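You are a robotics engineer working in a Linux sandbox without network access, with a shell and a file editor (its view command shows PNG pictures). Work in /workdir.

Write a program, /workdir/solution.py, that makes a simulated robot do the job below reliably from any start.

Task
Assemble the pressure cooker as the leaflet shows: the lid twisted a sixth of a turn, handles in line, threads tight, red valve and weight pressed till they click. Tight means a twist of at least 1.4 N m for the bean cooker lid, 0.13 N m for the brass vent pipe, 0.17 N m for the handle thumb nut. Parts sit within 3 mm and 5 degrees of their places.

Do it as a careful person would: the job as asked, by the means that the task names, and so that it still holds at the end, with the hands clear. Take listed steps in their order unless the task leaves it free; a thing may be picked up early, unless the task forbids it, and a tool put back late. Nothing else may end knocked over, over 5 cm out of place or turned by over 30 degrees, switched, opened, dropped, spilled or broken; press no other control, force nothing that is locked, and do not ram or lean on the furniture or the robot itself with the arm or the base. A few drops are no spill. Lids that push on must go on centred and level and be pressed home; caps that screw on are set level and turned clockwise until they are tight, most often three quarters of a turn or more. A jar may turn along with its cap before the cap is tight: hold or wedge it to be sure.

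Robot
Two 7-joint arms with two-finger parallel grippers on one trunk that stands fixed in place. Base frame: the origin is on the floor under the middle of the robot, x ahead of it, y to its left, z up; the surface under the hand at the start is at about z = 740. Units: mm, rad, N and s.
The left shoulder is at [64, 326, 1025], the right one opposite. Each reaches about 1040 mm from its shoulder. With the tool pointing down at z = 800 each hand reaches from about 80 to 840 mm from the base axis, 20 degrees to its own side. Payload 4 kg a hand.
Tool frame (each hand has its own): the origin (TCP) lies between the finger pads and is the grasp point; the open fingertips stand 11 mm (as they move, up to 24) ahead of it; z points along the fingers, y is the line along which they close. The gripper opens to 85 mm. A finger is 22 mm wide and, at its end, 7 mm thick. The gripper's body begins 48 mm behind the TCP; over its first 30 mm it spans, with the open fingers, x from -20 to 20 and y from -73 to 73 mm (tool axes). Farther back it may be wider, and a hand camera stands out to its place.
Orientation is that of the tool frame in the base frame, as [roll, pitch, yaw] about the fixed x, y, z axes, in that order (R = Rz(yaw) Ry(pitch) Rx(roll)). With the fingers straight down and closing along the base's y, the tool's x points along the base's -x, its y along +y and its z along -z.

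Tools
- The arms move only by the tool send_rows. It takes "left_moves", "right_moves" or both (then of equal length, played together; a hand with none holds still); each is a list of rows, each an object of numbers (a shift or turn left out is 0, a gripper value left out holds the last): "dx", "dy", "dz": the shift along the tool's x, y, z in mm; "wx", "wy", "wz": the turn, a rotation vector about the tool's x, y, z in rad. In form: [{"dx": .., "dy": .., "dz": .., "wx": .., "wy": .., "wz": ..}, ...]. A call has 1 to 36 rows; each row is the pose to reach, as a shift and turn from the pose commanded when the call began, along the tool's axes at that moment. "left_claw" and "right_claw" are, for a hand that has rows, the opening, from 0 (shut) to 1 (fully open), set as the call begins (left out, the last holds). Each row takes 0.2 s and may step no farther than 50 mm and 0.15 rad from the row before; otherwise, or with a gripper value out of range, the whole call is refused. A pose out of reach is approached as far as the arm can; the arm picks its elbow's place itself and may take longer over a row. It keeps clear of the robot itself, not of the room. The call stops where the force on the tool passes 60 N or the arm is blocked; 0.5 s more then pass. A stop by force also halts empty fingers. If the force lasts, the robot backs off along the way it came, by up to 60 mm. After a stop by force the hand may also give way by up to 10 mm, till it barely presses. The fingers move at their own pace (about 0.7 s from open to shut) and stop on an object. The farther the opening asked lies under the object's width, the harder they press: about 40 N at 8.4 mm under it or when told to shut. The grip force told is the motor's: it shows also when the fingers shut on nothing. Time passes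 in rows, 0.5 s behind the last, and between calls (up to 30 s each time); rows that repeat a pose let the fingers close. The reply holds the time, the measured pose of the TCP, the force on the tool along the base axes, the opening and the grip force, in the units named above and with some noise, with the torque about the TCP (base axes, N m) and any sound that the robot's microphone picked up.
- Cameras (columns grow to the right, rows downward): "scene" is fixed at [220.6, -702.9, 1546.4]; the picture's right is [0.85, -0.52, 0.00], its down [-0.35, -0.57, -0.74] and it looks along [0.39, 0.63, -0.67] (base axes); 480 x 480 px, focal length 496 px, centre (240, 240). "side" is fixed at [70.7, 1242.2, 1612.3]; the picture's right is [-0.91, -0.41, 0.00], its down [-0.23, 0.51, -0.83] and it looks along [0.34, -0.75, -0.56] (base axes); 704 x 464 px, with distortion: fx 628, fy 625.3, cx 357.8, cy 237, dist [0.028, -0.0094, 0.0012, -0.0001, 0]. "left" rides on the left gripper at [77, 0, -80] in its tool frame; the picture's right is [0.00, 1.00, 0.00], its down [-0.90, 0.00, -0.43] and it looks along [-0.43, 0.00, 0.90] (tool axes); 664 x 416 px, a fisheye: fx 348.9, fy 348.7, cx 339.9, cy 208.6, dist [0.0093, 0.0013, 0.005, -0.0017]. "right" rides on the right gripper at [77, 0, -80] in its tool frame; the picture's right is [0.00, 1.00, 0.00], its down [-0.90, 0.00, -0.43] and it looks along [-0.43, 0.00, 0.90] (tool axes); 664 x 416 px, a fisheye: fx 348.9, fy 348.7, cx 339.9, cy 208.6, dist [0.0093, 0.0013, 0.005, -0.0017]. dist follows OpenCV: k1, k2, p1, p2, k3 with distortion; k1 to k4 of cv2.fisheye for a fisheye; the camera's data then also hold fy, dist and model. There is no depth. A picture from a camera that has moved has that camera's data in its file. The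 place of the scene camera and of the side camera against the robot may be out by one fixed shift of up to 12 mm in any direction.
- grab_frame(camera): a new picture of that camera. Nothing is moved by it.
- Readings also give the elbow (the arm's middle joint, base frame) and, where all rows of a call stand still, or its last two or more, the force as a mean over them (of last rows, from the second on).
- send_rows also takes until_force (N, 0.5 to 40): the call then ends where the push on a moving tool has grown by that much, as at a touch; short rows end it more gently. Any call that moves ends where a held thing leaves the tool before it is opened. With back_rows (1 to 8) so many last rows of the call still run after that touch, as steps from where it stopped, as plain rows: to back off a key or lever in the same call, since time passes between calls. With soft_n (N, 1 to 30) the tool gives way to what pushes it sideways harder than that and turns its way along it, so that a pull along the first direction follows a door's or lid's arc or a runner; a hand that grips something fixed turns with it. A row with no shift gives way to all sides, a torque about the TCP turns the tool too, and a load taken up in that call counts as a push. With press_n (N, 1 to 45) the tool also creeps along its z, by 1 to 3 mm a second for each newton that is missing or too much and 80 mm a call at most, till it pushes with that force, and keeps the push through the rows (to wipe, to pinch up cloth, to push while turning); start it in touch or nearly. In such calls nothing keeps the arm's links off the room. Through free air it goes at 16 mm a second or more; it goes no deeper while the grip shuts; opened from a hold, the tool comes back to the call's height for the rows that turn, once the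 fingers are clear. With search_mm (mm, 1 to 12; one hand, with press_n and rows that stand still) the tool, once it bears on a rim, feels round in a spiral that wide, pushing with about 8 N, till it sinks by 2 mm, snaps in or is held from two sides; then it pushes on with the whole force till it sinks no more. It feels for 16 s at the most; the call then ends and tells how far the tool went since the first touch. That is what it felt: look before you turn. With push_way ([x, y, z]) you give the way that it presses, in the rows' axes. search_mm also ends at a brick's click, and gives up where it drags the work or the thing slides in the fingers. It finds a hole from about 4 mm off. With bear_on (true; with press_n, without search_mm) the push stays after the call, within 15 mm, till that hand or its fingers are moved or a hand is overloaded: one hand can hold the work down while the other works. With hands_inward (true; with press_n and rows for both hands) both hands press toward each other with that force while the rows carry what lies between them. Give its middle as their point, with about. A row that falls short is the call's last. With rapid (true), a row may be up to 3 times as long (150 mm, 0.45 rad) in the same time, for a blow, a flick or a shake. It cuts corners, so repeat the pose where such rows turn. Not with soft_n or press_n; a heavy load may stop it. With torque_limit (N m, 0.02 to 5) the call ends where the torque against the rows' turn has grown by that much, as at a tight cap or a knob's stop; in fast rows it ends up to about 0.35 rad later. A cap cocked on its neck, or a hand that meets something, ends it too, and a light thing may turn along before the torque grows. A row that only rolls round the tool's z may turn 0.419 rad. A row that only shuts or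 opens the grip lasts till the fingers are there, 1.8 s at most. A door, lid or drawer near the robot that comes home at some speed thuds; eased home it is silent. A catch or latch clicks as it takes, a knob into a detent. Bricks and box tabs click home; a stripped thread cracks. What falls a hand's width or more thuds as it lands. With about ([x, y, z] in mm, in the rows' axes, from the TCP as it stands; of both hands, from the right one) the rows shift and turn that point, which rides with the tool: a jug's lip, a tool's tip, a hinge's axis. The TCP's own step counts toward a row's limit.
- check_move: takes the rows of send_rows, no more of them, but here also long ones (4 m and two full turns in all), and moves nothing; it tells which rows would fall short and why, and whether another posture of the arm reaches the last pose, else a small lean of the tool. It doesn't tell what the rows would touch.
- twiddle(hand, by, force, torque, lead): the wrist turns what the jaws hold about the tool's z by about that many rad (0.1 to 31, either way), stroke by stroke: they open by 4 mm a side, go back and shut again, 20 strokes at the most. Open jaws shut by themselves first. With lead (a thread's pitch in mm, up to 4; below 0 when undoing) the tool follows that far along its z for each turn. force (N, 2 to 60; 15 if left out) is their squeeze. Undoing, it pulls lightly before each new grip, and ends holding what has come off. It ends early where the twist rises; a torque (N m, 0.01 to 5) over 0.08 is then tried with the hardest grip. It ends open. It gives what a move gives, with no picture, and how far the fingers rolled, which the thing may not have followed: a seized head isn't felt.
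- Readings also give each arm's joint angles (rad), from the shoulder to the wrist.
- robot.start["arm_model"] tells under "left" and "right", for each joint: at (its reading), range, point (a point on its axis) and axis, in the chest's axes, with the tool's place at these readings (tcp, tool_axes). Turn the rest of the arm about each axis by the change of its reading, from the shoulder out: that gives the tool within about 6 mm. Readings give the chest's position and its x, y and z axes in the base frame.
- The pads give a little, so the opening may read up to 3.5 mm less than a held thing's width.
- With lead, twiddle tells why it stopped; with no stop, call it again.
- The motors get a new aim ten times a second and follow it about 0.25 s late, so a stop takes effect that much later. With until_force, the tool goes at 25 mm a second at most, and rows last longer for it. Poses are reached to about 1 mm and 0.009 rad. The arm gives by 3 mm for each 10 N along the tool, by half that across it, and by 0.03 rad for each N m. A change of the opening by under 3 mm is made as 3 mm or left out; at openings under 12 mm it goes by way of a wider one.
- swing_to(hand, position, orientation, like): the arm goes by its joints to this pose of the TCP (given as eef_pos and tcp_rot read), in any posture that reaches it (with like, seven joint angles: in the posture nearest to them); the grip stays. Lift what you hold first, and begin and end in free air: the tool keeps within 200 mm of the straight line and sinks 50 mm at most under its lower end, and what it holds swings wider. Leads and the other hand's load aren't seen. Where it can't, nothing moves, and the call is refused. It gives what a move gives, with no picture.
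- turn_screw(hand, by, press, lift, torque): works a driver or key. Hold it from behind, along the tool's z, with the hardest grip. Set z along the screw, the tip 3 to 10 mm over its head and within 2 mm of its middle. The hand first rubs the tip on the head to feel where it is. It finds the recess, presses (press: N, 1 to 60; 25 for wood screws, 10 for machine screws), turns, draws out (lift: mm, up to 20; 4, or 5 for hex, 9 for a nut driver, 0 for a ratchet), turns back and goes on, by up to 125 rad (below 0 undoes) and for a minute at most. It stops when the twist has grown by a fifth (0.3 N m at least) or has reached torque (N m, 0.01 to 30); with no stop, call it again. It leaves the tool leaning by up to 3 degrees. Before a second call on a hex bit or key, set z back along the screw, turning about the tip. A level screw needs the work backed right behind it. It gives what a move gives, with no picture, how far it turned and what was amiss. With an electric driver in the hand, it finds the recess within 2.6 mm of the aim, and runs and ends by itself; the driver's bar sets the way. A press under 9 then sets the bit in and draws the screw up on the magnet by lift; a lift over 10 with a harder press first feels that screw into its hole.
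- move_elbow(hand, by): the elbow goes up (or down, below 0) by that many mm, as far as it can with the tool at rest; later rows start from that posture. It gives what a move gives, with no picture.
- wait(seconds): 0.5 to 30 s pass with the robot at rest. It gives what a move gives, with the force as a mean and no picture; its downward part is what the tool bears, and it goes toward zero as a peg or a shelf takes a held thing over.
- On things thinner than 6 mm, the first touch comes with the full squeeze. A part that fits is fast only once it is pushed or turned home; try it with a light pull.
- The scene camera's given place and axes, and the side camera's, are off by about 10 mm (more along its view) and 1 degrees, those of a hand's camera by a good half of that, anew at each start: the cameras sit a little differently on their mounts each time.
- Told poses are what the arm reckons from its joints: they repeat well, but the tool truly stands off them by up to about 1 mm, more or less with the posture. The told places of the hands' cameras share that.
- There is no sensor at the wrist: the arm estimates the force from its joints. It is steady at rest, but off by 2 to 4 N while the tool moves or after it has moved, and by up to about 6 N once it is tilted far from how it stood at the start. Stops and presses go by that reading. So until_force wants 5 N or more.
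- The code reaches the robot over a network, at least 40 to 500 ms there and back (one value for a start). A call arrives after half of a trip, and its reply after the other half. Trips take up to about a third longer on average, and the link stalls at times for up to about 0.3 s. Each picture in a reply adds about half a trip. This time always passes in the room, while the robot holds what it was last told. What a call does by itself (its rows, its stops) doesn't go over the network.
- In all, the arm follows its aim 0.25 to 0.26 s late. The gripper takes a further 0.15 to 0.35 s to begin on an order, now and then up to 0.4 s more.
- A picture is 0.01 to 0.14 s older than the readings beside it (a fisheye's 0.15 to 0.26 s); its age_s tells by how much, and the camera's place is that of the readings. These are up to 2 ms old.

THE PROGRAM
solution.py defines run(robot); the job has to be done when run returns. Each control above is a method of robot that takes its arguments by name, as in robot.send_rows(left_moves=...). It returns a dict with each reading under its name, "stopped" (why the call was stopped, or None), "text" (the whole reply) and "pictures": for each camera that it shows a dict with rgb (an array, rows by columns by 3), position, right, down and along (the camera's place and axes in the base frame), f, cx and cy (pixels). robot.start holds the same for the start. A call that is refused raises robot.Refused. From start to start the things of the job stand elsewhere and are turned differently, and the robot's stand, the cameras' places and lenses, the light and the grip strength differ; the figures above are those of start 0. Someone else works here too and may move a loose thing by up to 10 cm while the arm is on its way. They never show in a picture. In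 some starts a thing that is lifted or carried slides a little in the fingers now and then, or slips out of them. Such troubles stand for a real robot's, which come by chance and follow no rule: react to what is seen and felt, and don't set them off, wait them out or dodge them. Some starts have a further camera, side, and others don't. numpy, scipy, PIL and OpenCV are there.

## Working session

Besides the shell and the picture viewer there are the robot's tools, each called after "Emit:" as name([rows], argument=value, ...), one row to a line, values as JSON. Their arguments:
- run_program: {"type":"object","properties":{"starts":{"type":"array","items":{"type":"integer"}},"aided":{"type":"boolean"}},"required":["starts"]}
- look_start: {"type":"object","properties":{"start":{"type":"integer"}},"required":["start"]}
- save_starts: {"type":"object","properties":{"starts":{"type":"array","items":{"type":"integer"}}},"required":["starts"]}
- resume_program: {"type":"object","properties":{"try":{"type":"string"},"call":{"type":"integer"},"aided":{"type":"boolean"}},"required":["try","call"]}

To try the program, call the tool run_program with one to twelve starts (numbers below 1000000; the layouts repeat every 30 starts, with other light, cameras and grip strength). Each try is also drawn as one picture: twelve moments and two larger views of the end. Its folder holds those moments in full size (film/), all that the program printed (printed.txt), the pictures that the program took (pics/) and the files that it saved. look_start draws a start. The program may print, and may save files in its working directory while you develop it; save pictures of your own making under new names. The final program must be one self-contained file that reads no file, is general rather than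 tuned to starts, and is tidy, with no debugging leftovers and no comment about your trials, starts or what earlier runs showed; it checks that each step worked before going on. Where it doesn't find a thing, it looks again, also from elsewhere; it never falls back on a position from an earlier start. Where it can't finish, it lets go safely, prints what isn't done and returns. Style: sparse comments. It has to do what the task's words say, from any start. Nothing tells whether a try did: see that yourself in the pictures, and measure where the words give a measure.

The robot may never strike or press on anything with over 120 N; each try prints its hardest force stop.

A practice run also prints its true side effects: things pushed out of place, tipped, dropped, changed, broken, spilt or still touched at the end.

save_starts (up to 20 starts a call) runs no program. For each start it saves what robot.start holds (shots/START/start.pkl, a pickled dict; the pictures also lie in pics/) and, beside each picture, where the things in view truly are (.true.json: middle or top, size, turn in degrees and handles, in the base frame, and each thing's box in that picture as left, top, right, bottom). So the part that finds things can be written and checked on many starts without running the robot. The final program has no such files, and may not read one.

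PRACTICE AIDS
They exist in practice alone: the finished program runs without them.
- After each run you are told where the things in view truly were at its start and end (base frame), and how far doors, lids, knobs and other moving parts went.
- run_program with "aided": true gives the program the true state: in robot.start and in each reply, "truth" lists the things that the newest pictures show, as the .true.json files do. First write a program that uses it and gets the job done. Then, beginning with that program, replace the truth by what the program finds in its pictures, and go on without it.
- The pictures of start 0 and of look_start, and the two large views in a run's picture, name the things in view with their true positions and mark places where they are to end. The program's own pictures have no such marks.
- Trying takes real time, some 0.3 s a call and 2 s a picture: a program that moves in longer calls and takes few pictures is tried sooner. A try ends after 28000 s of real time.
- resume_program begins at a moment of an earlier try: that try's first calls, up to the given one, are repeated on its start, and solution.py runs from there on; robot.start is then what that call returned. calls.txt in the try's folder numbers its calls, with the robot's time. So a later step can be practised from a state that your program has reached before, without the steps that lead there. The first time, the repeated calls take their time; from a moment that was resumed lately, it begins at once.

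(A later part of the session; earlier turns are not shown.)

```bash
cd /workdir; wc -l dev/p[1-9]_*.py; cat dev/p9_job.py
```

```text
  106 dev/p1_geom.py
  116 dev/p2_shape.py
  235 dev/p3_view.py
  166 dev/p4_models.py
  192 dev/p5_arm.py
  217 dev/p6_scene.py
  143 dev/p7_look.py
  307 dev/p8_handle.py
  413 dev/p9_job.py
 1895 total


# ---------------------------------------------------------------- the job

LID_TURN, LID_TORQUE = 60 * DEG, 2.1
SNAPPING = {"valve": (12, 20, 30), "weight": (12, 20)}  # the forces that a grip passes on without sliding far
SAG = 0.12  # the arm gives sideways under a push, so the push leans the other way
AHEAD = np.array([10.0, 0, 0])

# Where a part goes on the lid: how far along it, the height of the rim or stud that it must pass, how much lower it
# has surely done so, its height at home, and the twist with which it is screwed on.
Seat = collections.namedtuple("Seat", "x top entry home torque")
SEATS = {
    "handle": Seat(STUD_X, 65.7, 6, PLATE_TOP, 0), "nut": Seat(STUD_X, 65.7, 3, 53.4, 0.26),
    "valve": Seat(SOCKET_X, 39.1, -2, 31.5, 0), "washer": Seat(0, 53, 3, BOSS_TOP, 0),
    "pipe": Seat(0, 53, 2.3, 44.3, 0.24), "weight": Seat(0, 80.3, 6, 58.5, 0),
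}
PROBES = [(0, 0), (0, 4), (0, 0)] + [r * way(a * DEG)[:2] for r, step in ((1.3, 60), (2.5, 40)) for a in range(0, 360, step)]


def seat_poses(name, place):
    """The poses in which a thing is at home on a pot or, if it belongs on the lid, on a lid."""
    if name == "lid":
        return [place @ level(UP * LID_Z, LID_TURN)]
    home = UP * POT_LEDGE if name == "ring" else [SEATS[name].x, 0, SEATS[name].home]
    return [place @ level(home, yaw) for yaw in np.arange(0, 360, 360 if name == "handle" else 15) * DEG]


def bracket_grip(lid):
    return hand(lid([72, 0, 28.5 + tip_reach(21)]), lid.yaw)


def pot_grip(pot):
    return hand(pot([222, 0, 104]), pot.yaw, -25 * DEG)


def handle_grip(lid):
    return hand(lid([225, 0, 55]), lid.yaw, -35 * DEG)


class Assembly(Handler):
    @staticmethod
    def can_mount(arm, name, pot, pitch=20 * DEG):
        p = pot([SEATS[name].x + HOLDS[name].along, 0, LID_Z + SEATS[name].home + HOLDS[name].tips + 70])
        yaws = (pot.yaw, pot.yaw + math.pi) if name == "handle" else (arm.bearing(p),)
        return any(arm.reaches(hand(p, yaw, lean)) for yaw in yaws for lean in {0, 0 if name in PLUMB else pitch})

    def workable(self, pot):
        """Whether the arms reach all that is left to do on a pot that stands so."""
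        grips = [bracket_grip(pot @ level(UP * LID_Z, yaw)) + UP * 25 for yaw in (LID_TURN, 0)]
        if self.scene.host == "pot" and not (self.left.reaches(*grips) and self.right.reaches(pot_grip(pot) + UP * 50)):
            return False
        screwed = [name for name, seat in SEATS.items() if seat.torque and name not in self.scene.joined]
        if not all(self.can_mount(self.left, name, pot) and self.right.reaches(handle_grip(pot) + UP * (LID_Z + 55))
                   for name in screwed):
            return False
        return all(any(self.can_mount(arm, name, pot) for arm in self.arms) for name in SEATS if name not in self.scene.joined)

    def hindrances(self, now, goal, others):
        """What sliding the pot to a goal costs, and the things that are to be taken out of its way first."""
        shift, cost, blockers = (goal.p - now.p)[:2], 0, []
        for name, points in others.items():
            off = points[:, :2] - now.p[:2]
            along = np.clip(off @ shift / (shift @ shift + 1e-9), 0, 1)
            swept = np.linalg.norm(off - along[:, None] * shift, axis=1).min()
            hit = swept < min(104, np.linalg.norm(off, axis=1).min() - 1)
            if name in SEATS:
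                x, y, _ = goal.inv(self.scene.poses[name]([HOLDS[name].along, 0, 0]))
                hit |= min(math.hypot(x, y) - 107, math.hypot(max(abs(x - 175) - 70, 0), y) - 15) < 68
                arm = self.nearer_arm(points[0])
                cost += (900 if name in self.stuck else 200) * (not self.can_mount(arm, name, goal + AHEAD))
                cost += 15 * (not self.can_mount(arm, name, goal, 0))
            if hit:
                cost += 4000 if name in ("board", *self.stuck) else 60 if name in SEATS else 300
                blockers += [name] * (name != "board")
        return cost, blockers

    def plan_pot(self):
        """The best place for the pot, and the things to be taken out of its way."""
        scene, best = self.scene, (math.inf, None, [])
        now = level(at(scene.poses[scene.host].p, TABLE), scene.poses[scene.host].yaw)
        others = {name: scene.cloud(name)[::3] for name in scene.poses if name != scene.host}
        moves = grid((260, 13), (220, 13), (30 * (scene.host == "pot"), 15))
        efforts = 0.3 * np.hypot(*moves.T[:2]) + 2 * np.abs(moves[:, 2]) + 150 * moves.any(1)
        for effort, (x, y, yaw) in zip(np.sort(efforts), moves[np.argsort(efforts)]):
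            goal = level(now.p + [x, y, 0], now.yaw + yaw * DEG)
            if effort > best[0] or goal.p[0] < self.table[0, 0] + 85:
                continue
            if scene.host == "lid" and not any(arm.reaches(bracket_grip(goal) + UP * (LID_Z + 30)) for arm in self.arms):
                continue
            workable = self.workable(goal + AHEAD * (effort > 0))
            if workable or self.stuck:
                cost, blockers = self.hindrances(now, goal, others)
                best = min(best, (effort + cost + 2000 * (not workable), goal, blockers), key=lambda plan: plan[0])
        if best[1] is None:
            raise Trouble("there is no place for the pot that both arms reach")
        return best[1:]

    def plan_drag(self, goal):
        """A grip at the side that leads when the pot is slid."""
        name, pose, choices = self.scene.host, self.scene.poses[self.scene.host], []
        grips, width = [level(pose.p, pose.yaw) @ grip for grip in plain_grips(name)], HOLDS[name].width
        if name == "lid":
            grips, width = [bracket_grip(pose), bracket_grip(pose).turned(UP * math.pi)], 30 if "handle" in self.scene.joined else 21
        for grip, arm in itertools.product(grips, self.arms):
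            end = (goal + UP * (pose.p[2] - TABLE)) @ pose.inv @ grip
            side = unit(at(end.p - goal.p, 0))
            if (name == "lid" or side @ way(goal.yaw) < 0.7) and arm.reaches(end, end + UP * 25):
                choices.append((40 * side @ unit(at(goal.p - pose.p, 0)) - arm.strain(grip), arm, grip, width))
        return self.best_grip(name, choices)

    def place_pot(self):
        """Slides the pot to where both arms can work on it."""
        scene, name = self.scene, self.scene.host
        if name not in scene.poses:
            self.locate(name)
        for _ in range(4):
            goal, blockers = self.plan_pot()
            shift = at(goal.p - scene.poses[name].p, 0)
            self.reserved = np.concatenate([goal(COOKER) - shift * s for s in np.linspace(0, 1, 6)])
            for other in blockers:
                if self.plan_shift(other):
                    self.shift(other, self.ways_to(other, seat_poses(other, goal + UP * LID_Z * (other in SEATS))))
            self.reserved = goal(COOKER)
            self.stuck.clear()
            if norm(shift) < 1 and abs(wrap(goal.yaw - scene.poses[name].yaw)) < DEG:
                return
            plan = self.reach_for(name, lambda: self.plan_drag(goal))
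            arm, held = plan.arm, plan.arm.load.pose
            arm.move((goal + UP * ((arm.aim @ held).p[2] - TABLE)) @ held.inv, step=5, pivot=held.p, until_force=25)
            self.release(arm, plan.width + 20, arm.pose @ held)
            self.locate(name)
        raise Trouble("the pot did not stay where it was put")

    def ready_pot(self):
        pose = self.scene.poses.get(self.scene.host) or self.locate(self.scene.host)
        if self.stuck or not self.workable(level(at(pose.p, TABLE), pose.yaw)):
            self.place_pot()
        return self.scene.poses[self.scene.host]

    def aim_load(self, arm, seats, height):
        """Brings the load over one of its seats. Gives the tool pose that puts it there."""
        for _ in range(2):
            seat = self.best_seat(arm, arm.load.pose, seats)
            if seat is None:
                raise Trouble(f"the place of the {arm.load.name} is out of reach")
            self.travel(arm, raised(arm, seat @ arm.load.pose.inv + UP * height))
            before, held = arm.load.pose, self.check_load(arm)
            if norm(before.p - held.p) < 3:
                break
        return seat @ held.inv

    def feel(self, arm, tools, top, entry):
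        """Lowers the load gently at one tool pose after the other till it passes what lies top above it."""
        tops = []
        for tool in tools:
            arm.approach(tool + UP * (max(tops, default=top) + 3))
            arm.move(tool - UP * 3, step=1.5, until_force=6, settle=0)
            height = arm.pose.p[2] - tool.p[2]
            if not self.holds(arm):
                break
            if height < max(tops, default=top) - entry:
                return height
            tops.append(height)
            arm.go(arm.aim + UP * 5, step=5)
        raise Trouble(f"the {arm.load.name} did not go on")

    def is_in_pot(self, name):
        """Whether the ring or the lid lies centred and level at its height in the pot."""
        pose, pot = self.scene.poses.get(name), self.scene.poses.get("pot")
        height, slack = (POT_LEDGE, 2.4) if name == "ring" else (LID_Z, 3.8)
        return bool(pose and pot) and max(norm((pose.p - pot.p)[:2]), abs(pose.p[2] - pot.p[2] - height), 100 * pose.tilt) < slack

    def set_ring(self):
        arm = self.fetch("ring", seat_poses("ring", self.ready_pot()))
        pot = self.locate("pot", arm)
        tool = self.aim_load(arm, seat_poses("ring", pot), 35)
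        tool += UP * max(0.5, pot.p[2] + POT_TOP + 0.8 - lowest(tool, arm.gap))
        arm.approach(tool + UP * 9)
        arm.move(tool, step=1.5, until_force=6)
        self.release(arm, 22, pot + UP * POT_LEDGE)
        return arm

    def seal(self):
        arm = None if self.is_in_pot("ring") else self.set_ring()
        pose, score = self.scene.settle("ring", self.locate("pot", arm) + UP * POT_LEDGE, self.views)
        if score > 0.15:
            self.scene.poses["ring"] = pose
        else:
            self.locate("ring", arm)
        if not self.is_in_pot("ring"):
            raise Trouble("the ring does not lie on the ledge")
        self.scene.attach("ring", "pot")

    def set_lid(self):
        self.ready_pot()
        seats = seat_poses("lid", self.locate("pot", self.left))
        arm = self.fetch("lid", seats)
        tool = self.aim_load(arm, seats, 35)
        tools = [tool.turned(UP * yaw * DEG) + np.r_[shift, 0] for shift, yaw in
                 (((0, 0), 0), ((0, 0), 2), ((0, 0), -2), ((2, 0), 0), ((-2, 0), 0), ((0, 2), 0), ((0, -2), 0))]
        self.feel(arm, tools, 7, 3.5)
        self.release(arm, 25, arm.pose @ arm.load.pose)

    def view_closed_pot(self):
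        """Finds the lid, and the pot under it by its handle. Gives the angle from the one to the other."""
        scene, pot = self.scene, self.scene.poses["pot"]
        lid = self.locate("lid", self.left, [70, -40 * math.sin(scene.poses["lid"].yaw - pot.yaw), 115])
        if abs(lid.p[2] - TABLE - LID_Z) < 3.5:
            poses = [level(at(lid.p, TABLE), pot.yaw + yaw * DEG) for yaw in (0, -2, 2, -4, 4)]
            slack = (0.3, 0.3, 0.3, 1e-4, 1e-4, 0.1)
            scene.poses["pot"] = max((scene.rate("pot", pose, self.views, slack) for pose in poses), key=lambda t: t[1])[0]
        if not self.is_in_pot("lid"):
            raise Trouble("the lid does not sit on the pot")
        return wrap(lid.yaw - scene.poses["pot"].yaw)

    def clamp(self, arm, name, grip_of, width):
        """Shuts a hand on the closed pot, at a place given by the pose of the lid or the pot."""
        known = self.scene.poses[name]
        self.travel(arm, raised(arm, grip_of(known) + UP * 55), width + 22, alone=arm is self.right)
        pose, score = self.scene.rate(name, known, [arm.look()], (2, 2, 0.1, 1e-4, 1e-4, 0.02), (6, 3, 2))
        grip = grip_of(pose if name == "lid" and score > KINDS[name].least else known)
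        arm.go(grip + UP * 35, step=15)
        arm.move(grip, step=4, until_force=9)
        if norm(arm.pose.p - grip.p) > 3 or abs(arm.jaws(0) - width) > 4:
            raise Trouble(f"the {arm.name} hand has no hold on the {name}")

    def unclamp(self, opening):
        self.left.jaws(opening)
        self.right.jaws(52)
        for arm in self.arms:
            arm.aim = arm.pose
            arm.go(arm.aim + UP * 25, raised(arm, arm.aim + UP * 60), step=12)

    def twist_lid(self):
        """The right hand holds the pot by its handle while the left one turns the lid by its bracket."""
        scene, left = self.scene, self.left
        self.clamp(self.right, "pot", pot_grip, 29)
        self.clamp(left, "lid", bracket_grip, 21)
        lid, tight = scene.poses["lid"], False
        to_go, about = wrap(lid.yaw - scene.poses["pot"].yaw), left.pose.inv(at(lid.p, left.pose.p[2]))
        while to_go > -0.3 and not tight:
            step, more = 0.14 if to_go > 0.45 else 0.05, {"press_n": 8} if to_go > 0.65 else {}
            reply = left.send([row(vector=UP * step / 2)] + [row(vector=UP * step)] * 5, about=about.tolist(), **more)
            twist = left.read("moment")[2] + np.cross(left.pose.p - lid.p, left.read("mean force"))[2] / 1000
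            to_go, tight = to_go - step, abs(twist) > LID_TORQUE
            if reply["stopped"]:
                break
        scene.poses["lid"] = level(lid.p, scene.poses["pot"].yaw + max(to_go, 0))
        self.unclamp(58)
        return tight

    def close(self):
        if not self.is_in_pot("lid"):
            self.set_lid()
        self.view_closed_pot()
        if not (self.twist_lid() and abs(self.view_closed_pot()) < 3.5 * DEG):
            raise Trouble("the lid is not tight with the handles in line")
        self.scene.attach("pot", "lid")

    def miss(self, name):
        """How far a part is beside its seat and above it."""
        lid, pose, seat = self.scene.poses.get("lid"), self.scene.poses.get(name), SEATS[name]
        if not (lid and pose):
            return math.inf, math.inf
        pose = lid.inv @ righted(name, pose)
        askew = pose.tilt > 5 * DEG or name == "handle" and abs(pose.yaw) > 3 * DEG
        return math.inf if askew else math.hypot(pose.p[0] - seat.x, pose.p[1]), pose.p[2] - seat.home

    def insert(self, name):
        """Brings a part onto its stud or into its socket. Gives the arm, which still holds it."""
        seat = SEATS[name]
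        arm, top = self.fetch(name, seat_poses(name, self.ready_pot())), seat.top - seat.home
        lid = self.locate("lid", arm, [seat.x + HOLDS[name].along, 0, seat.top + 10 + HOLDS[name].tips])
        tool = self.aim_load(arm, seat_poses(name, lid), top + 14)
        height = self.feel(arm, [tool + level(UP, tool.yaw).R[:, :2] @ probe for probe in PROBES], top, seat.entry)
        if name == "handle" and height > 5:
            tool = Pose(at(arm.pose.p, tool.p[2]), tool.R)
            tools = [tool.turned(UP * yaw * DEG, lid([seat.x, 0, 0])) for yaw in (1, -1, 2, -2, 3, -3)]
            self.feel(arm, tools, height, 5)
        return arm

    def twiddle(self, arm, by):
        """Runs a thread down lightly. Tells whether it has met resistance."""
        stopped = self.link.call("twiddle", hand=arm.name, by=by, force=15, torque=0.08, lead=1.0)["stopped"]
        arm.aim = arm.pose
        return bool(stopped)

    @staticmethod
    def wrench(arm, torque, opening):
        """One firm stroke in small steps. Tells whether the twist has grown by the torque."""
        def step():
            arm.send([row(vector=UP * 0.05)] * 3)
            return arm.read("moment")[2]

        arm.go(hand(arm.aim.p, arm.bearing(arm.aim.p) + 0.9), opening=opening)
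        idle = np.mean([step() for _ in range(5)])
        arm.jaws(0)
        twists = [idle] * 2
        while len(twists) < 30 and np.mean(twists[-3:]) < idle + torque:
            twists.append(step())
        arm.jaws(opening)
        return np.mean(twists[-3:]) >= idle + torque

    def press(self, arm, forces):
        """Presses down ever harder till there is a click, and eases off."""
        push = (unit(-UP - SAG * way(arm.bearing(arm.aim.p))) @ arm.aim.R).tolist()
        for force in forces:
            if not self.link.clicked:
                arm.rest(6, press_n=force, push_way=push)
        arm.rest(6, press_n=2, push_way=push)

    def fasten(self, arm):
        """Starts the load's thread or presses it in, if it needs that, and lets go."""
        name = arm.load.name
        seat, home = SEATS[name], seat_poses(name, self.scene.poses["lid"])[0]
        if seat.torque:
            self.twiddle(arm, 10)
        elif name in SNAPPING:
            self.link.clicked = False
            self.press(arm, SNAPPING[name])
        self.release(arm, HOLDS[name].width + 16, home + UP * 3 * bool(seat.torque))

    def push_home(self, name):
        """Presses on a part's top with shut fingers. Gives the arm."""
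        top = self.scene.poses[name]([0, 0, SHAPES[name].cloud[:, 2].max() + tip_reach(0)])
        arm = self.nearer_arm(top)
        tool = hand(top, arm.bearing(top))
        self.travel(arm, raised(arm, tool + UP * 35), 0)
        arm.approach(tool + UP * 5)
        arm.move(tool - UP * 3, step=1.5, until_force=6, settle=0)
        self.press(arm, (12, 20, 30, 38, 45))
        arm.go(raised(arm, arm.aim + UP * 40), step=12)
        return arm

    def view_part(self, name, arm):
        """Finds a part that should be on its seat."""
        scene, seat = self.scene, SEATS[name]
        homes = seat_poses(name, self.locate("lid", arm, [seat.x, 0, seat.top + 25]))
        lifts = np.arange(0, seat.top - seat.home, 0.5)[:, None] * UP
        pose = best_scan(SHAPES[name], homes[:4 if name == "pipe" else 1], self.views, lifts)
        slack = FREE if name == "handle" else (1, 1, 2, 1e-4, 1e-4, 0.3)
        pose, score = scene.rate(name, pose, self.views, slack, (4, 3, 2))
        if score > 0.2:
            scene.poses[name] = pose
        else:
            self.locate(name)

    def tighten(self, name):
        """The right hand holds the cooker by the lid's handle while the left one screws a part tight."""
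        scene, seat, hold = self.scene, SEATS[name], HOLDS[name]
        height = seat.home + self.miss(name)[1] + hold.tips + tip_reach(hold.width)
        self.clamp(self.right, "lid", handle_grip, 30)
        self.clamp(self.left, "lid", lambda lid: hand(lid([seat.x, 0, height]), self.left.bearing(lid.p)), hold.width)
        tight = any(self.twiddle(self.left, 20) and self.wrench(self.left, seat.torque, hold.width + 16) for _ in range(5))
        scene.poses[name] = seat_poses(name, scene.poses["lid"])[0]
        self.unclamp(hold.width + 16)
        if not tight:
            raise Trouble(f"the {name} did not get tight")

    def is_on(self, name):
        beside, above = self.miss(name)
        return beside < 2.5 and above < SEATS[name].top - SEATS[name].home + 0.5

    def is_home(self, name):
        beside, above = self.miss(name)
        return beside < 2 and abs(above) < 1.8

    def mount(self, name):
        seat, arm = SEATS[name], self.left
        if max(np.abs(self.miss(name))) < 40:
            self.view_part(name, arm)
        if not (self.is_on(name) if seat.torque or name in SNAPPING else self.is_home(name)):
            arm = self.insert(name)
            self.fasten(arm)
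            self.view_part(name, arm)
        if self.is_on(name) and seat.torque:
            self.tighten(name)
            self.view_part(name, self.left)
        if self.is_on(name) and name in SNAPPING and not (self.link.clicked and self.is_home(name)):
            self.link.clicked = False
            self.view_part(name, self.push_home(name))
        if not self.is_home(name):
            raise Trouble(f"the {name} is not home")
        self.scene.attach(name, "lid")
        self.link.clicked = False

    def attempt(self, step):
        """Carries out a step, anew if it goes wrong. Tells whether it worked."""
        self.tried = []
        for _ in range(8):
            try:
                step()
                return True
            except Trouble as trouble:
                print(f"Setback: {trouble}.")
            try:
                self.recover()
            except Trouble as trouble:
                print(f"Setback: {trouble}.")
        return False


def run(robot):
    job = Assembly(robot)
    steps = [("finding the parts", job.survey), ("placing the pot", job.place_pot), ("the ring", job.seal),
             ("the lid", job.close)] + [(f"the {name}", functools.partial(job.mount, name)) for name in SEATS]
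    steps.append(("taking the hands away", job.recover))
    for k, (_, step) in enumerate(steps):
        if not job.attempt(step):
            print("Not done: " + ", ".join(what for what, _ in steps[k:]) + ".")
            return
    print("The cooker is assembled.")
```

```bash
cd /workdir; cat dev/p8_handle.py
```

```text
# ---------------------------------------------------------------- gripping

# How a thing is gripped: its width there, the heights between which the pads bear on it, the height of the
# fingertips when it is taken from straight above, and how far from its axis that is, along and across the jaws.
Hold = collections.namedtuple("Hold", "width low high tips along across")
HOLDS = {
    "pot": Hold(15, 113, 123, 89, 0, 94), "ring": Hold(10, 0, 9.5, 2.5, 0, 93), "lid": Hold(7.2, 41.5, 53, 43.2, 0, 0),
    "handle": Hold(29.8, 0, 17.6, 2.5, 30, 0), "weight": Hold(31.6, 13.8, 27.5, 9, 0, 0),
    "valve": Hold(17.5, 7.4, 17.7, 9.5, 0, 0), "pipe": Hold(19, 0, 14, 2.5, 0, 0),
    "washer": Hold(22.4, 0, 2.7, 2, 0, 0), "nut": Hold(24.4, 0, 11.8, 2.5, 0, 0),
}
PLUMB = ("pot", "nut", "valve", "washer", "pipe")
Load = collections.namedtuple("Load", "name pose width")
Plan = collections.namedtuple("Plan", "arm grip width opening final")


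def righted(name, pose):
    """The same pose with its axis upward, if the thing looks alike from both ends."""
    if name in ("nut", "washer") and pose.axis[2] < 0:
        return pose.turned(pose.R[:, 0] * math.pi, middle(name, pose))
    return pose


def pad_frames(name):
    """The places of the jaws' middle on a thing, with y along the line of closing."""
    hold = HOLDS[name]
    for yaw in np.arange(0, 360, 180 if name == "handle" else 15) * DEG:
        for across in {hold.across, -hold.across}:
            yield level([hold.along, 0, 0], yaw) @ hand([0, across, 0], 0)


def plain_grips(name):
    """Grips from above on a standing thing, in its frame. What would tip under a push or twist gets a plumb hand."""
    hold = HOLDS[name]
    tips, centre = hold.tips, UP * (hold.low + hold.high) / 2
    for frame, pitch in itertools.product(pad_frames(name), (0,) if name in PLUMB else (0, 20 * DEG)):
        tool = (frame + UP * (tips + tip_reach(hold.width))).turned(frame.R[:, 1] * pitch, frame.p + centre)
        yield tool + UP * (tips - lowest(tool, hold.width))


def leaning_grips(name, pose):
    """Grips across a thing's axis or on its ends: the tool's pose, the width, and how deep it lies between the pads."""
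    hold, length = HOLDS[name], SHAPES[name].cloud[:, 2].max()
    if name in SMALL and 4 * DEG < pose.tilt < 176 * DEG:
        pose = Pose(pose.p, turn(UP * heading(pose.axis)) @ turn([0, pose.tilt, 0]))
    band = np.linspace(hold.low, hold.high, 7)[:, None] * UP
    ways = [(pose.R @ frame.R[:, 1], pose(frame.p + band + [x, 0, 0]), hold.width, flaw) for frame in pad_frames(name)
            for x, flaw in (((46, 0), (0, 1), (95, 2)) if name == "handle" else ((0, 0),))]
    ways += [(pose.axis * side, pose([UP * length / 2] * 7), length, 4) for side in (1, -1) if name in SMALL]
    for y, line, width, flaw in ways:
        down, tip = unit(y * y[2] - UP), tip_reach(width)
        for pitch in np.arange(-40, 60, 5) * DEG if abs(y[2]) < 0.3 else ():
            R = np.c_[np.cross(y, down), y, down] @ turn([0, pitch, 0])
            for x, depth in itertools.product((-5, 0, 5), (0, 1, 2, 4, 6, 9)):
                tool = Pose(line[3] - R @ [x, 0, tip - depth], R)
                q = (line - tool.p) @ R
                deep = np.clip(np.minimum(11 - np.abs(q[:, 0]), tip - q[:, 2]), 0, 6).mean()
                if deep > 0.12 * (hold.high - hold.low) and lowest(tool, width + 14) > TABLE + 1.2:
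                    yield tool, width, deep - flaw


def landings(load, slack=0.0):
    """The pitches of the hand at which a load can be set down, and whether it then stands."""
    name, held, width = load
    lean = math.atan2(held.axis[0], -held.axis[2])
    tilts = {"nut": (0, 180), "washer": (0, 180)}.get(name, (0, 90, -90) if name in SMALL else (0,))
    ways = [(wrap(lean - tilt * DEG), abs(tilt) != 90) for tilt in tilts]
    for pitch, stands in ways if abs(held.axis[1]) < 0.7 else [(0, False)]:
        tool = hand(UP, 0, pitch)
        bottom = (tool @ held)(SHAPES[name].cloud[::3])[:, 2].min()
        if abs(pitch / DEG - 8) < 49 + 2 * slack and (name == "washer" or lowest(tool, width + 14) + slack > bottom + 0.3):
            yield pitch, stands


def way_in(grip):
    """The way from which a grip is approached: as nearly from above as the jaws allow."""
    y = grip.R[:, 1]
    return unit(UP - y * y[2])


class Handler(Lookout):
    def __init__(self, robot):
        super().__init__(robot)
        self.reserved, self.stuck, self.tried = np.zeros((0, 3)), set(), []

    def best_grip(self, name, choices, final=False):
        """The best of the choices (worth, arm, tool pose, width) that is in reach and has room, or None."""
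        others, own, plans = Obstacles(self.scene.points(name)), Obstacles(self.scene.cloud(name)), []
        for worth, arm, grip, width in sorted(choices, key=lambda c: -c[0]):
            if plans and worth + 14 < max(plan[0] for plan in plans) or len(plans) > 60:
                break
            if not arm.reaches(grip, grip + UP * 25):
                continue
            path = [grip + way_in(grip) * rise for rise in (0, 20, 45, 80, 120)]
            worth -= 10 * sum(norm(grip.p - old.p) < 15 and np.trace(grip.R.T @ old.R) > 2.8 for old in self.tried)
            for slack, opening in (2, width + 16), (0, width + 8):
                room = min(others.room(grip, gap, floor=0) for gap in (width, opening))
                if room > 1.2 and all(own.room(tool, opening) > 0.8 for tool in path[:3] if name in ("ring", "lid")):
                    above = min(others.room(tool, opening) for tool in path[1:])
                    if above > 2:
                        plans.append((worth + slack + 1.5 * min(room, above, 8), Plan(arm, grip, width, opening, final)))
        return max(plans, key=lambda plan: plan[0])[1] if plans else None

    def ways_to(self, name, seats):
        """The arms and grips from above with which a thing can be brought to one of its seats."""
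        return [(arm, grip) for arm in self.arms for grip in plain_grips(name) if self.best_seat(arm, grip.inv, seats)]

    def plan_take(self, name, ways):
        pose = self.scene.poses[name] = righted(name, self.scene.poses[name])
        grips = [(arm, level(pose.p, pose.yaw) @ grip) for arm, grip in ways
                 if pose.tilt < (4 if name in SMALL else 1) * DEG]
        return self.best_grip(name, [(-arm.strain(grip), arm, grip, HOLDS[name].width) for arm, grip in grips], True)

    @staticmethod
    def best_seat(arm, held, seats):
        """Of the poses that a load may be given, the one that the arm reaches with most ease, or None."""
        for seat in sorted(seats, key=lambda seat: arm.strain(seat @ held.inv)):
            if arm.reaches(seat @ held.inv, seat @ held.inv + UP * 45):
                return seat
        return None

    def plan_shift(self, name, ways=()):
        """A grip with which a thing can be set down elsewhere, standing if that can be."""
        pose = self.scene.poses[name] = righted(name, self.scene.poses[name])
        pose += UP * max(0, TABLE - self.scene.cloud(name)[:, 2].min())
        arms, takers = [arm for arm in self.arms if arm.span(pose.p) < 950], dict(ways)
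        grips, choices = list(leaning_grips(name, pose)), []
        if name == "washer" and pose.tilt < 4 * DEG:
            grips += [(level(pose.p) @ grip, HOLDS[name].width, 6) for grip in plain_grips(name)]
        for grip, width, deep in grips:
            ends = [100 * stands - 8 * abs(pitch) for pitch, stands in landings(Load(name, grip.inv @ pose, width))]
            if ends:
                worth = max(ends) + 6 * deep - 30 * abs(grip.R[2, 1])
                choices += [(worth + 12 * (arm in takers) - arm.strain(grip), arm, grip, width) for arm in arms]
        return self.best_grip(name, choices)

    def reach_for(self, name, planner):
        """Plans a grip, has that arm look at the thing, plans anew and shuts the jaws on it. Gives the plan."""
        scene, looked = self.scene, None
        if name not in scene.poses:
            self.locate(name)
        for _ in range(6):
            plan = planner()
            if plan is None and looked:
                self.stuck.add(name)
                raise Trouble(f"no grip on the {name} was found")
            if plan is None or plan.arm is not looked:
                looked = plan.arm if plan else self.nearer_arm(scene.poses[name].p)
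                self.locate(name, looked)
                continue
            arm, grip, width, opening, _ = plan
            known, back = scene.poses[name], way_in(grip)
            self.tried.append(grip)
            self.travel(arm, raised(arm, grip + back * 45), opening)
            views = [*self.views, arm.look()]
            if not scene.holds_still(name, known, views):
                looked = None
                continue
            pose = scene.rate(name, known, views, (1, 1, 0.5, 1e-4, 1e-4, 1e-3), (3, 2))[0]
            grip += pose.p - known.p
            arm.go(grip + back * 25, step=15)
            if arm.move(grip, step=4, until_force=9)["stopped"] and norm(arm.pose.p - grip.p) > 2.5:
                raise Trouble(f"the fingers met something on their way to the {name}")
            if name == "washer" and pose.tilt < 4 * DEG:  # so thin that the fingers go past it or down to what it lies on
                arm.move(grip - UP * 7, step=1.5, until_force=5, settle=0)
            if abs(arm.jaws(0) - width) > 3.6:
                raise Trouble(f"the jaws missed the {name}")
            held, centre = arm.pose.inv @ pose, (grip.inv @ pose).p[1]
            arm.load = Load(name, held + np.array([0, centre - held.p[1], 0]), width)
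            del scene.poses[name]
            return plan
        raise Trouble(f"the {name} did not stay in its place")

    def pick(self, name, planner):
        for other in self.scene.burdens(name) if name in self.scene.poses else ():
            if self.plan_shift(other):
                self.shift(other)
        plan = self.reach_for(name, planner)
        arm = plan.arm
        arm.go(arm.aim + way_in(arm.aim) * 20, raised(arm, arm.aim + way_in(arm.aim) * 45), step=10)
        if not self.holds(arm):
            raise Trouble(f"the {name} slipped out")
        if name == "handle":
            self.check_load(arm)
        return plan

    @staticmethod
    def holds(arm):
        return arm.load is not None and arm.gap > arm.load.width - 4.5

    def check_load(self, arm):
        """Sees how far the load has slid or tipped between the pads."""
        name, held, width = arm.load
        view, shape, tool = arm.look(), SHAPES[name], arm.pose
        view.held, frame = [], level(UP, tool.yaw).R
        slack = {"ring": (2, 0.3, 3, 0.03, 0.03, 1e-4), "lid": (0.5, 0.1, 3, 0.01, 0.02, 0.05),
                 "handle": (0.5, 0.05, 3, 1e-4, 0.02, 0.003)}.get(name, (0.03, 0.03, 3, 1e-4, 0.002, 1e-4))
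        tips = np.arange(-24, 25, 3) * DEG if name == "handle" else [0]
        poses = [(tool @ held).turned(tool.R[:, 1] * tip, tool.p) for tip in tips]
        pose = best_scan(shape, poses, [view], np.arange(-11, 8, 0.5)[:, None] * UP)
        pose, score = fit(shape, pose, [view], slack, (4, 3, 2), frame=frame)
        if name == "handle":
            poses = [pose @ Pose([x, 0, 0]) for x in range(-100, 101, 4)]
            pose = best_scan(shape.crosswise, poses, [view], grid((2, 0.5)) * pose.R[:, 0], 100)
            pose, score = fit(shape, pose, [view], slack, (4, 3, 2), frame=frame)
        if not self.holds(arm) or score < 0.2:
            raise Trouble(f"the {name} is not held as it was taken")
        arm.load = Load(name, tool.inv @ pose, width)
        return arm.load.pose

    def places(self, arm, pitch, takers):
        """Tool poses of a pitch that set the load down in a free place near one of the takers, the best first."""
        name, held, width = arm.load
        cloud, taken = SHAPES[name].cloud, cKDTree(np.r_[self.scene.points(), self.reserved][:, :2])
        spots, ranked = grid((300, 15), (750, 15)) + [600, 0], []
        spans = np.array([np.linalg.norm(spots - a.shoulder[:2], axis=1) for a in (arm, *takers)])
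        strain = np.abs(spans[0] - 500) / 8 + np.maximum(spans[1:].min(0) - 600, 0)
        strain += np.linalg.norm(spots - arm.aim.p[:2], axis=1) / 15
        for yaw in np.arange(0, 360, 30) * DEG:
            tool = hand([0, 0, 0], yaw, pitch)
            bottom = min((tool @ held)(cloud)[:, 2].min(), lowest(tool, width + 14))
            tool -= at(middle(name, tool @ held), bottom - TABLE)
            outline = (tool @ held)(cloud[::len(cloud) // (12 if name in SMALL else 150)])[:, :2] + spots[:, None]
            inside = np.minimum(outline - self.table[0], self.table[1] - outline).min((1, 2))
            good = np.flatnonzero((inside > 12) & (spans[0] < 720) & (spans[1:].min(0) < 720))
            free = np.minimum(taken.query(outline[good], distance_upper_bound=90)[0].min(1), 2 * inside[good])
            bearings = np.arctan2(*(spots[good] - arm.shoulder[:2]).T[::-1])
            slant = 10 * np.abs(wrap(yaw - bearings))
            if abs((tool @ held).axis[2]) < 0.7:
                slant += 60 * np.abs(np.abs(wrap(heading((tool @ held).axis) - bearings)) - 100 * DEG)
            costs = strain[good] + slant - 2 * np.minimum(free, 80 if name in SMALL else 35)
            ranked += [(cost, tool + at(spots[k], 0)) for cost, k, f in zip(costs, good, free) if f > 8]
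        return [tool for _, tool in sorted(ranked, key=lambda t: t[0])[:2000]]

    def can_go_on(self, name, pose, ways, obstacles):
        """Whether a thing that is put so can be taken by one of the ways or, if it lies, be stood up."""
        pose, opening, room = righted(name, pose), HOLDS[name].width + 16, 10
        grips = [(arm, level(at(pose.p, TABLE), pose.yaw) @ grip) for arm, grip in ways[::1 + len(ways) // 12]]
        if pose.axis[2] < 0.7:
            tips = [hand(middle(name, pose), heading(pose.axis * side), pitch * DEG) for side, pitch in ((1, -35), (-1, 55))]
            grips, room = [(arm, tip - tip.axis * 22) for arm in self.arms for tip in tips], 25
        return any(arm.reaches(grip, grip + UP * 25 + way(arm.bearing(grip.p)) * 6)
                   and all(obstacles.room(grip + UP * rise, opening, floor=0) > room for rise in (0, 50, 100))
                   for arm, grip in grips)

    def plan_put(self, arm, ways):
        """Where to set the load down: standing if that can be, and then so that the job can go on with it."""
        name, held, width = arm.load
        obstacles = Obstacles(np.r_[self.scene.points(), self.reserved])
        options = [(not stands, any_place, abs(pitch), pitch) for pitch, stands in landings(arm.load, 1.5)
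                   for any_place in (False, True) if any_place or ways or not stands]
        for lies, any_place, _, pitch in sorted(options) + [(True, True, 0, 0)]:
            for tool in self.places(arm, pitch, [arm] if lies or any_place else list(dict(ways))):
                if (arm.reaches(tool, tool + UP * 50)
                        and all(obstacles.room(tool + UP * rise, width + 14, arm.load, 0, 0) > 7 for rise in (0, 40, 80))
                        and (any_place or self.can_go_on(name, tool @ held, ways, obstacles))):
                    if ways and any_place and not lies and abs(pitch) < 0.3:
                        self.stuck.add(name)
                    return tool
        raise Trouble(f"there is no free place for the {name}")

    def put(self, arm, ways=()):
        tool, (_, held, width) = self.plan_put(arm, ways), arm.load
        self.travel(arm, tool + UP * 35)
        arm.go(tool + UP * 14, step=10)
        arm.move(tool - UP * 3, step=2, until_force=5, settle=0)
        self.release(arm, width + 14, tool @ held)

    def release(self, arm, opening, pose):
        self.scene.poses[arm.load.name], arm.load = pose, None
        arm.jaws(opening)
        arm.go(arm.aim + UP * 20, raised(arm, arm.aim + UP * 50), step=12)

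    def shift(self, name, ways=()):
        self.put(self.pick(name, lambda: self.plan_shift(name, ways)).arm, ways)

    def fetch(self, name, seats):
        """Takes a thing from straight above, after standing it up within reach if need be. Gives the arm."""
        ways = self.ways_to(name, seats)
        for _ in range(6):
            if not ways or name in self.stuck:
                break
            plan = self.pick(name, lambda: self.plan_take(name, ways) or self.plan_shift(name, ways))
            if plan.final:
                return plan.arm
            self.put(plan.arm, ways)
        self.stuck.add(name)
        raise Trouble(f"the {name} could not be brought within reach")

    def recover(self):
        """Frees the hands after a step has gone wrong."""
        for arm in self.arms:
            arm.rest()
            if arm.load and self.holds(arm) and arm.load.name != "pot":
                arm.move(raised(arm, arm.pose + UP * 40), step=10, until_force=25)
                self.put(arm)
            elif norm(arm.aim.p - arm.home.p) > 5:
                if arm.load:
                    name, lost, arm.load = arm.load.name, arm.pose @ arm.load.pose, None
                    self.scene.poses[name] = level(at(lost.p, self.scene.ground(name, middle(name, lost))), lost.yaw)
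                    self.dropped.add(name)
                arm.jaws(min(85, max(arm.gap + 14, 30)))
                arm.move(arm.pose + UP * 20, raised(arm, arm.pose + UP * 60), step=10)
        for arm in self.arms:
            self.park(arm)
```

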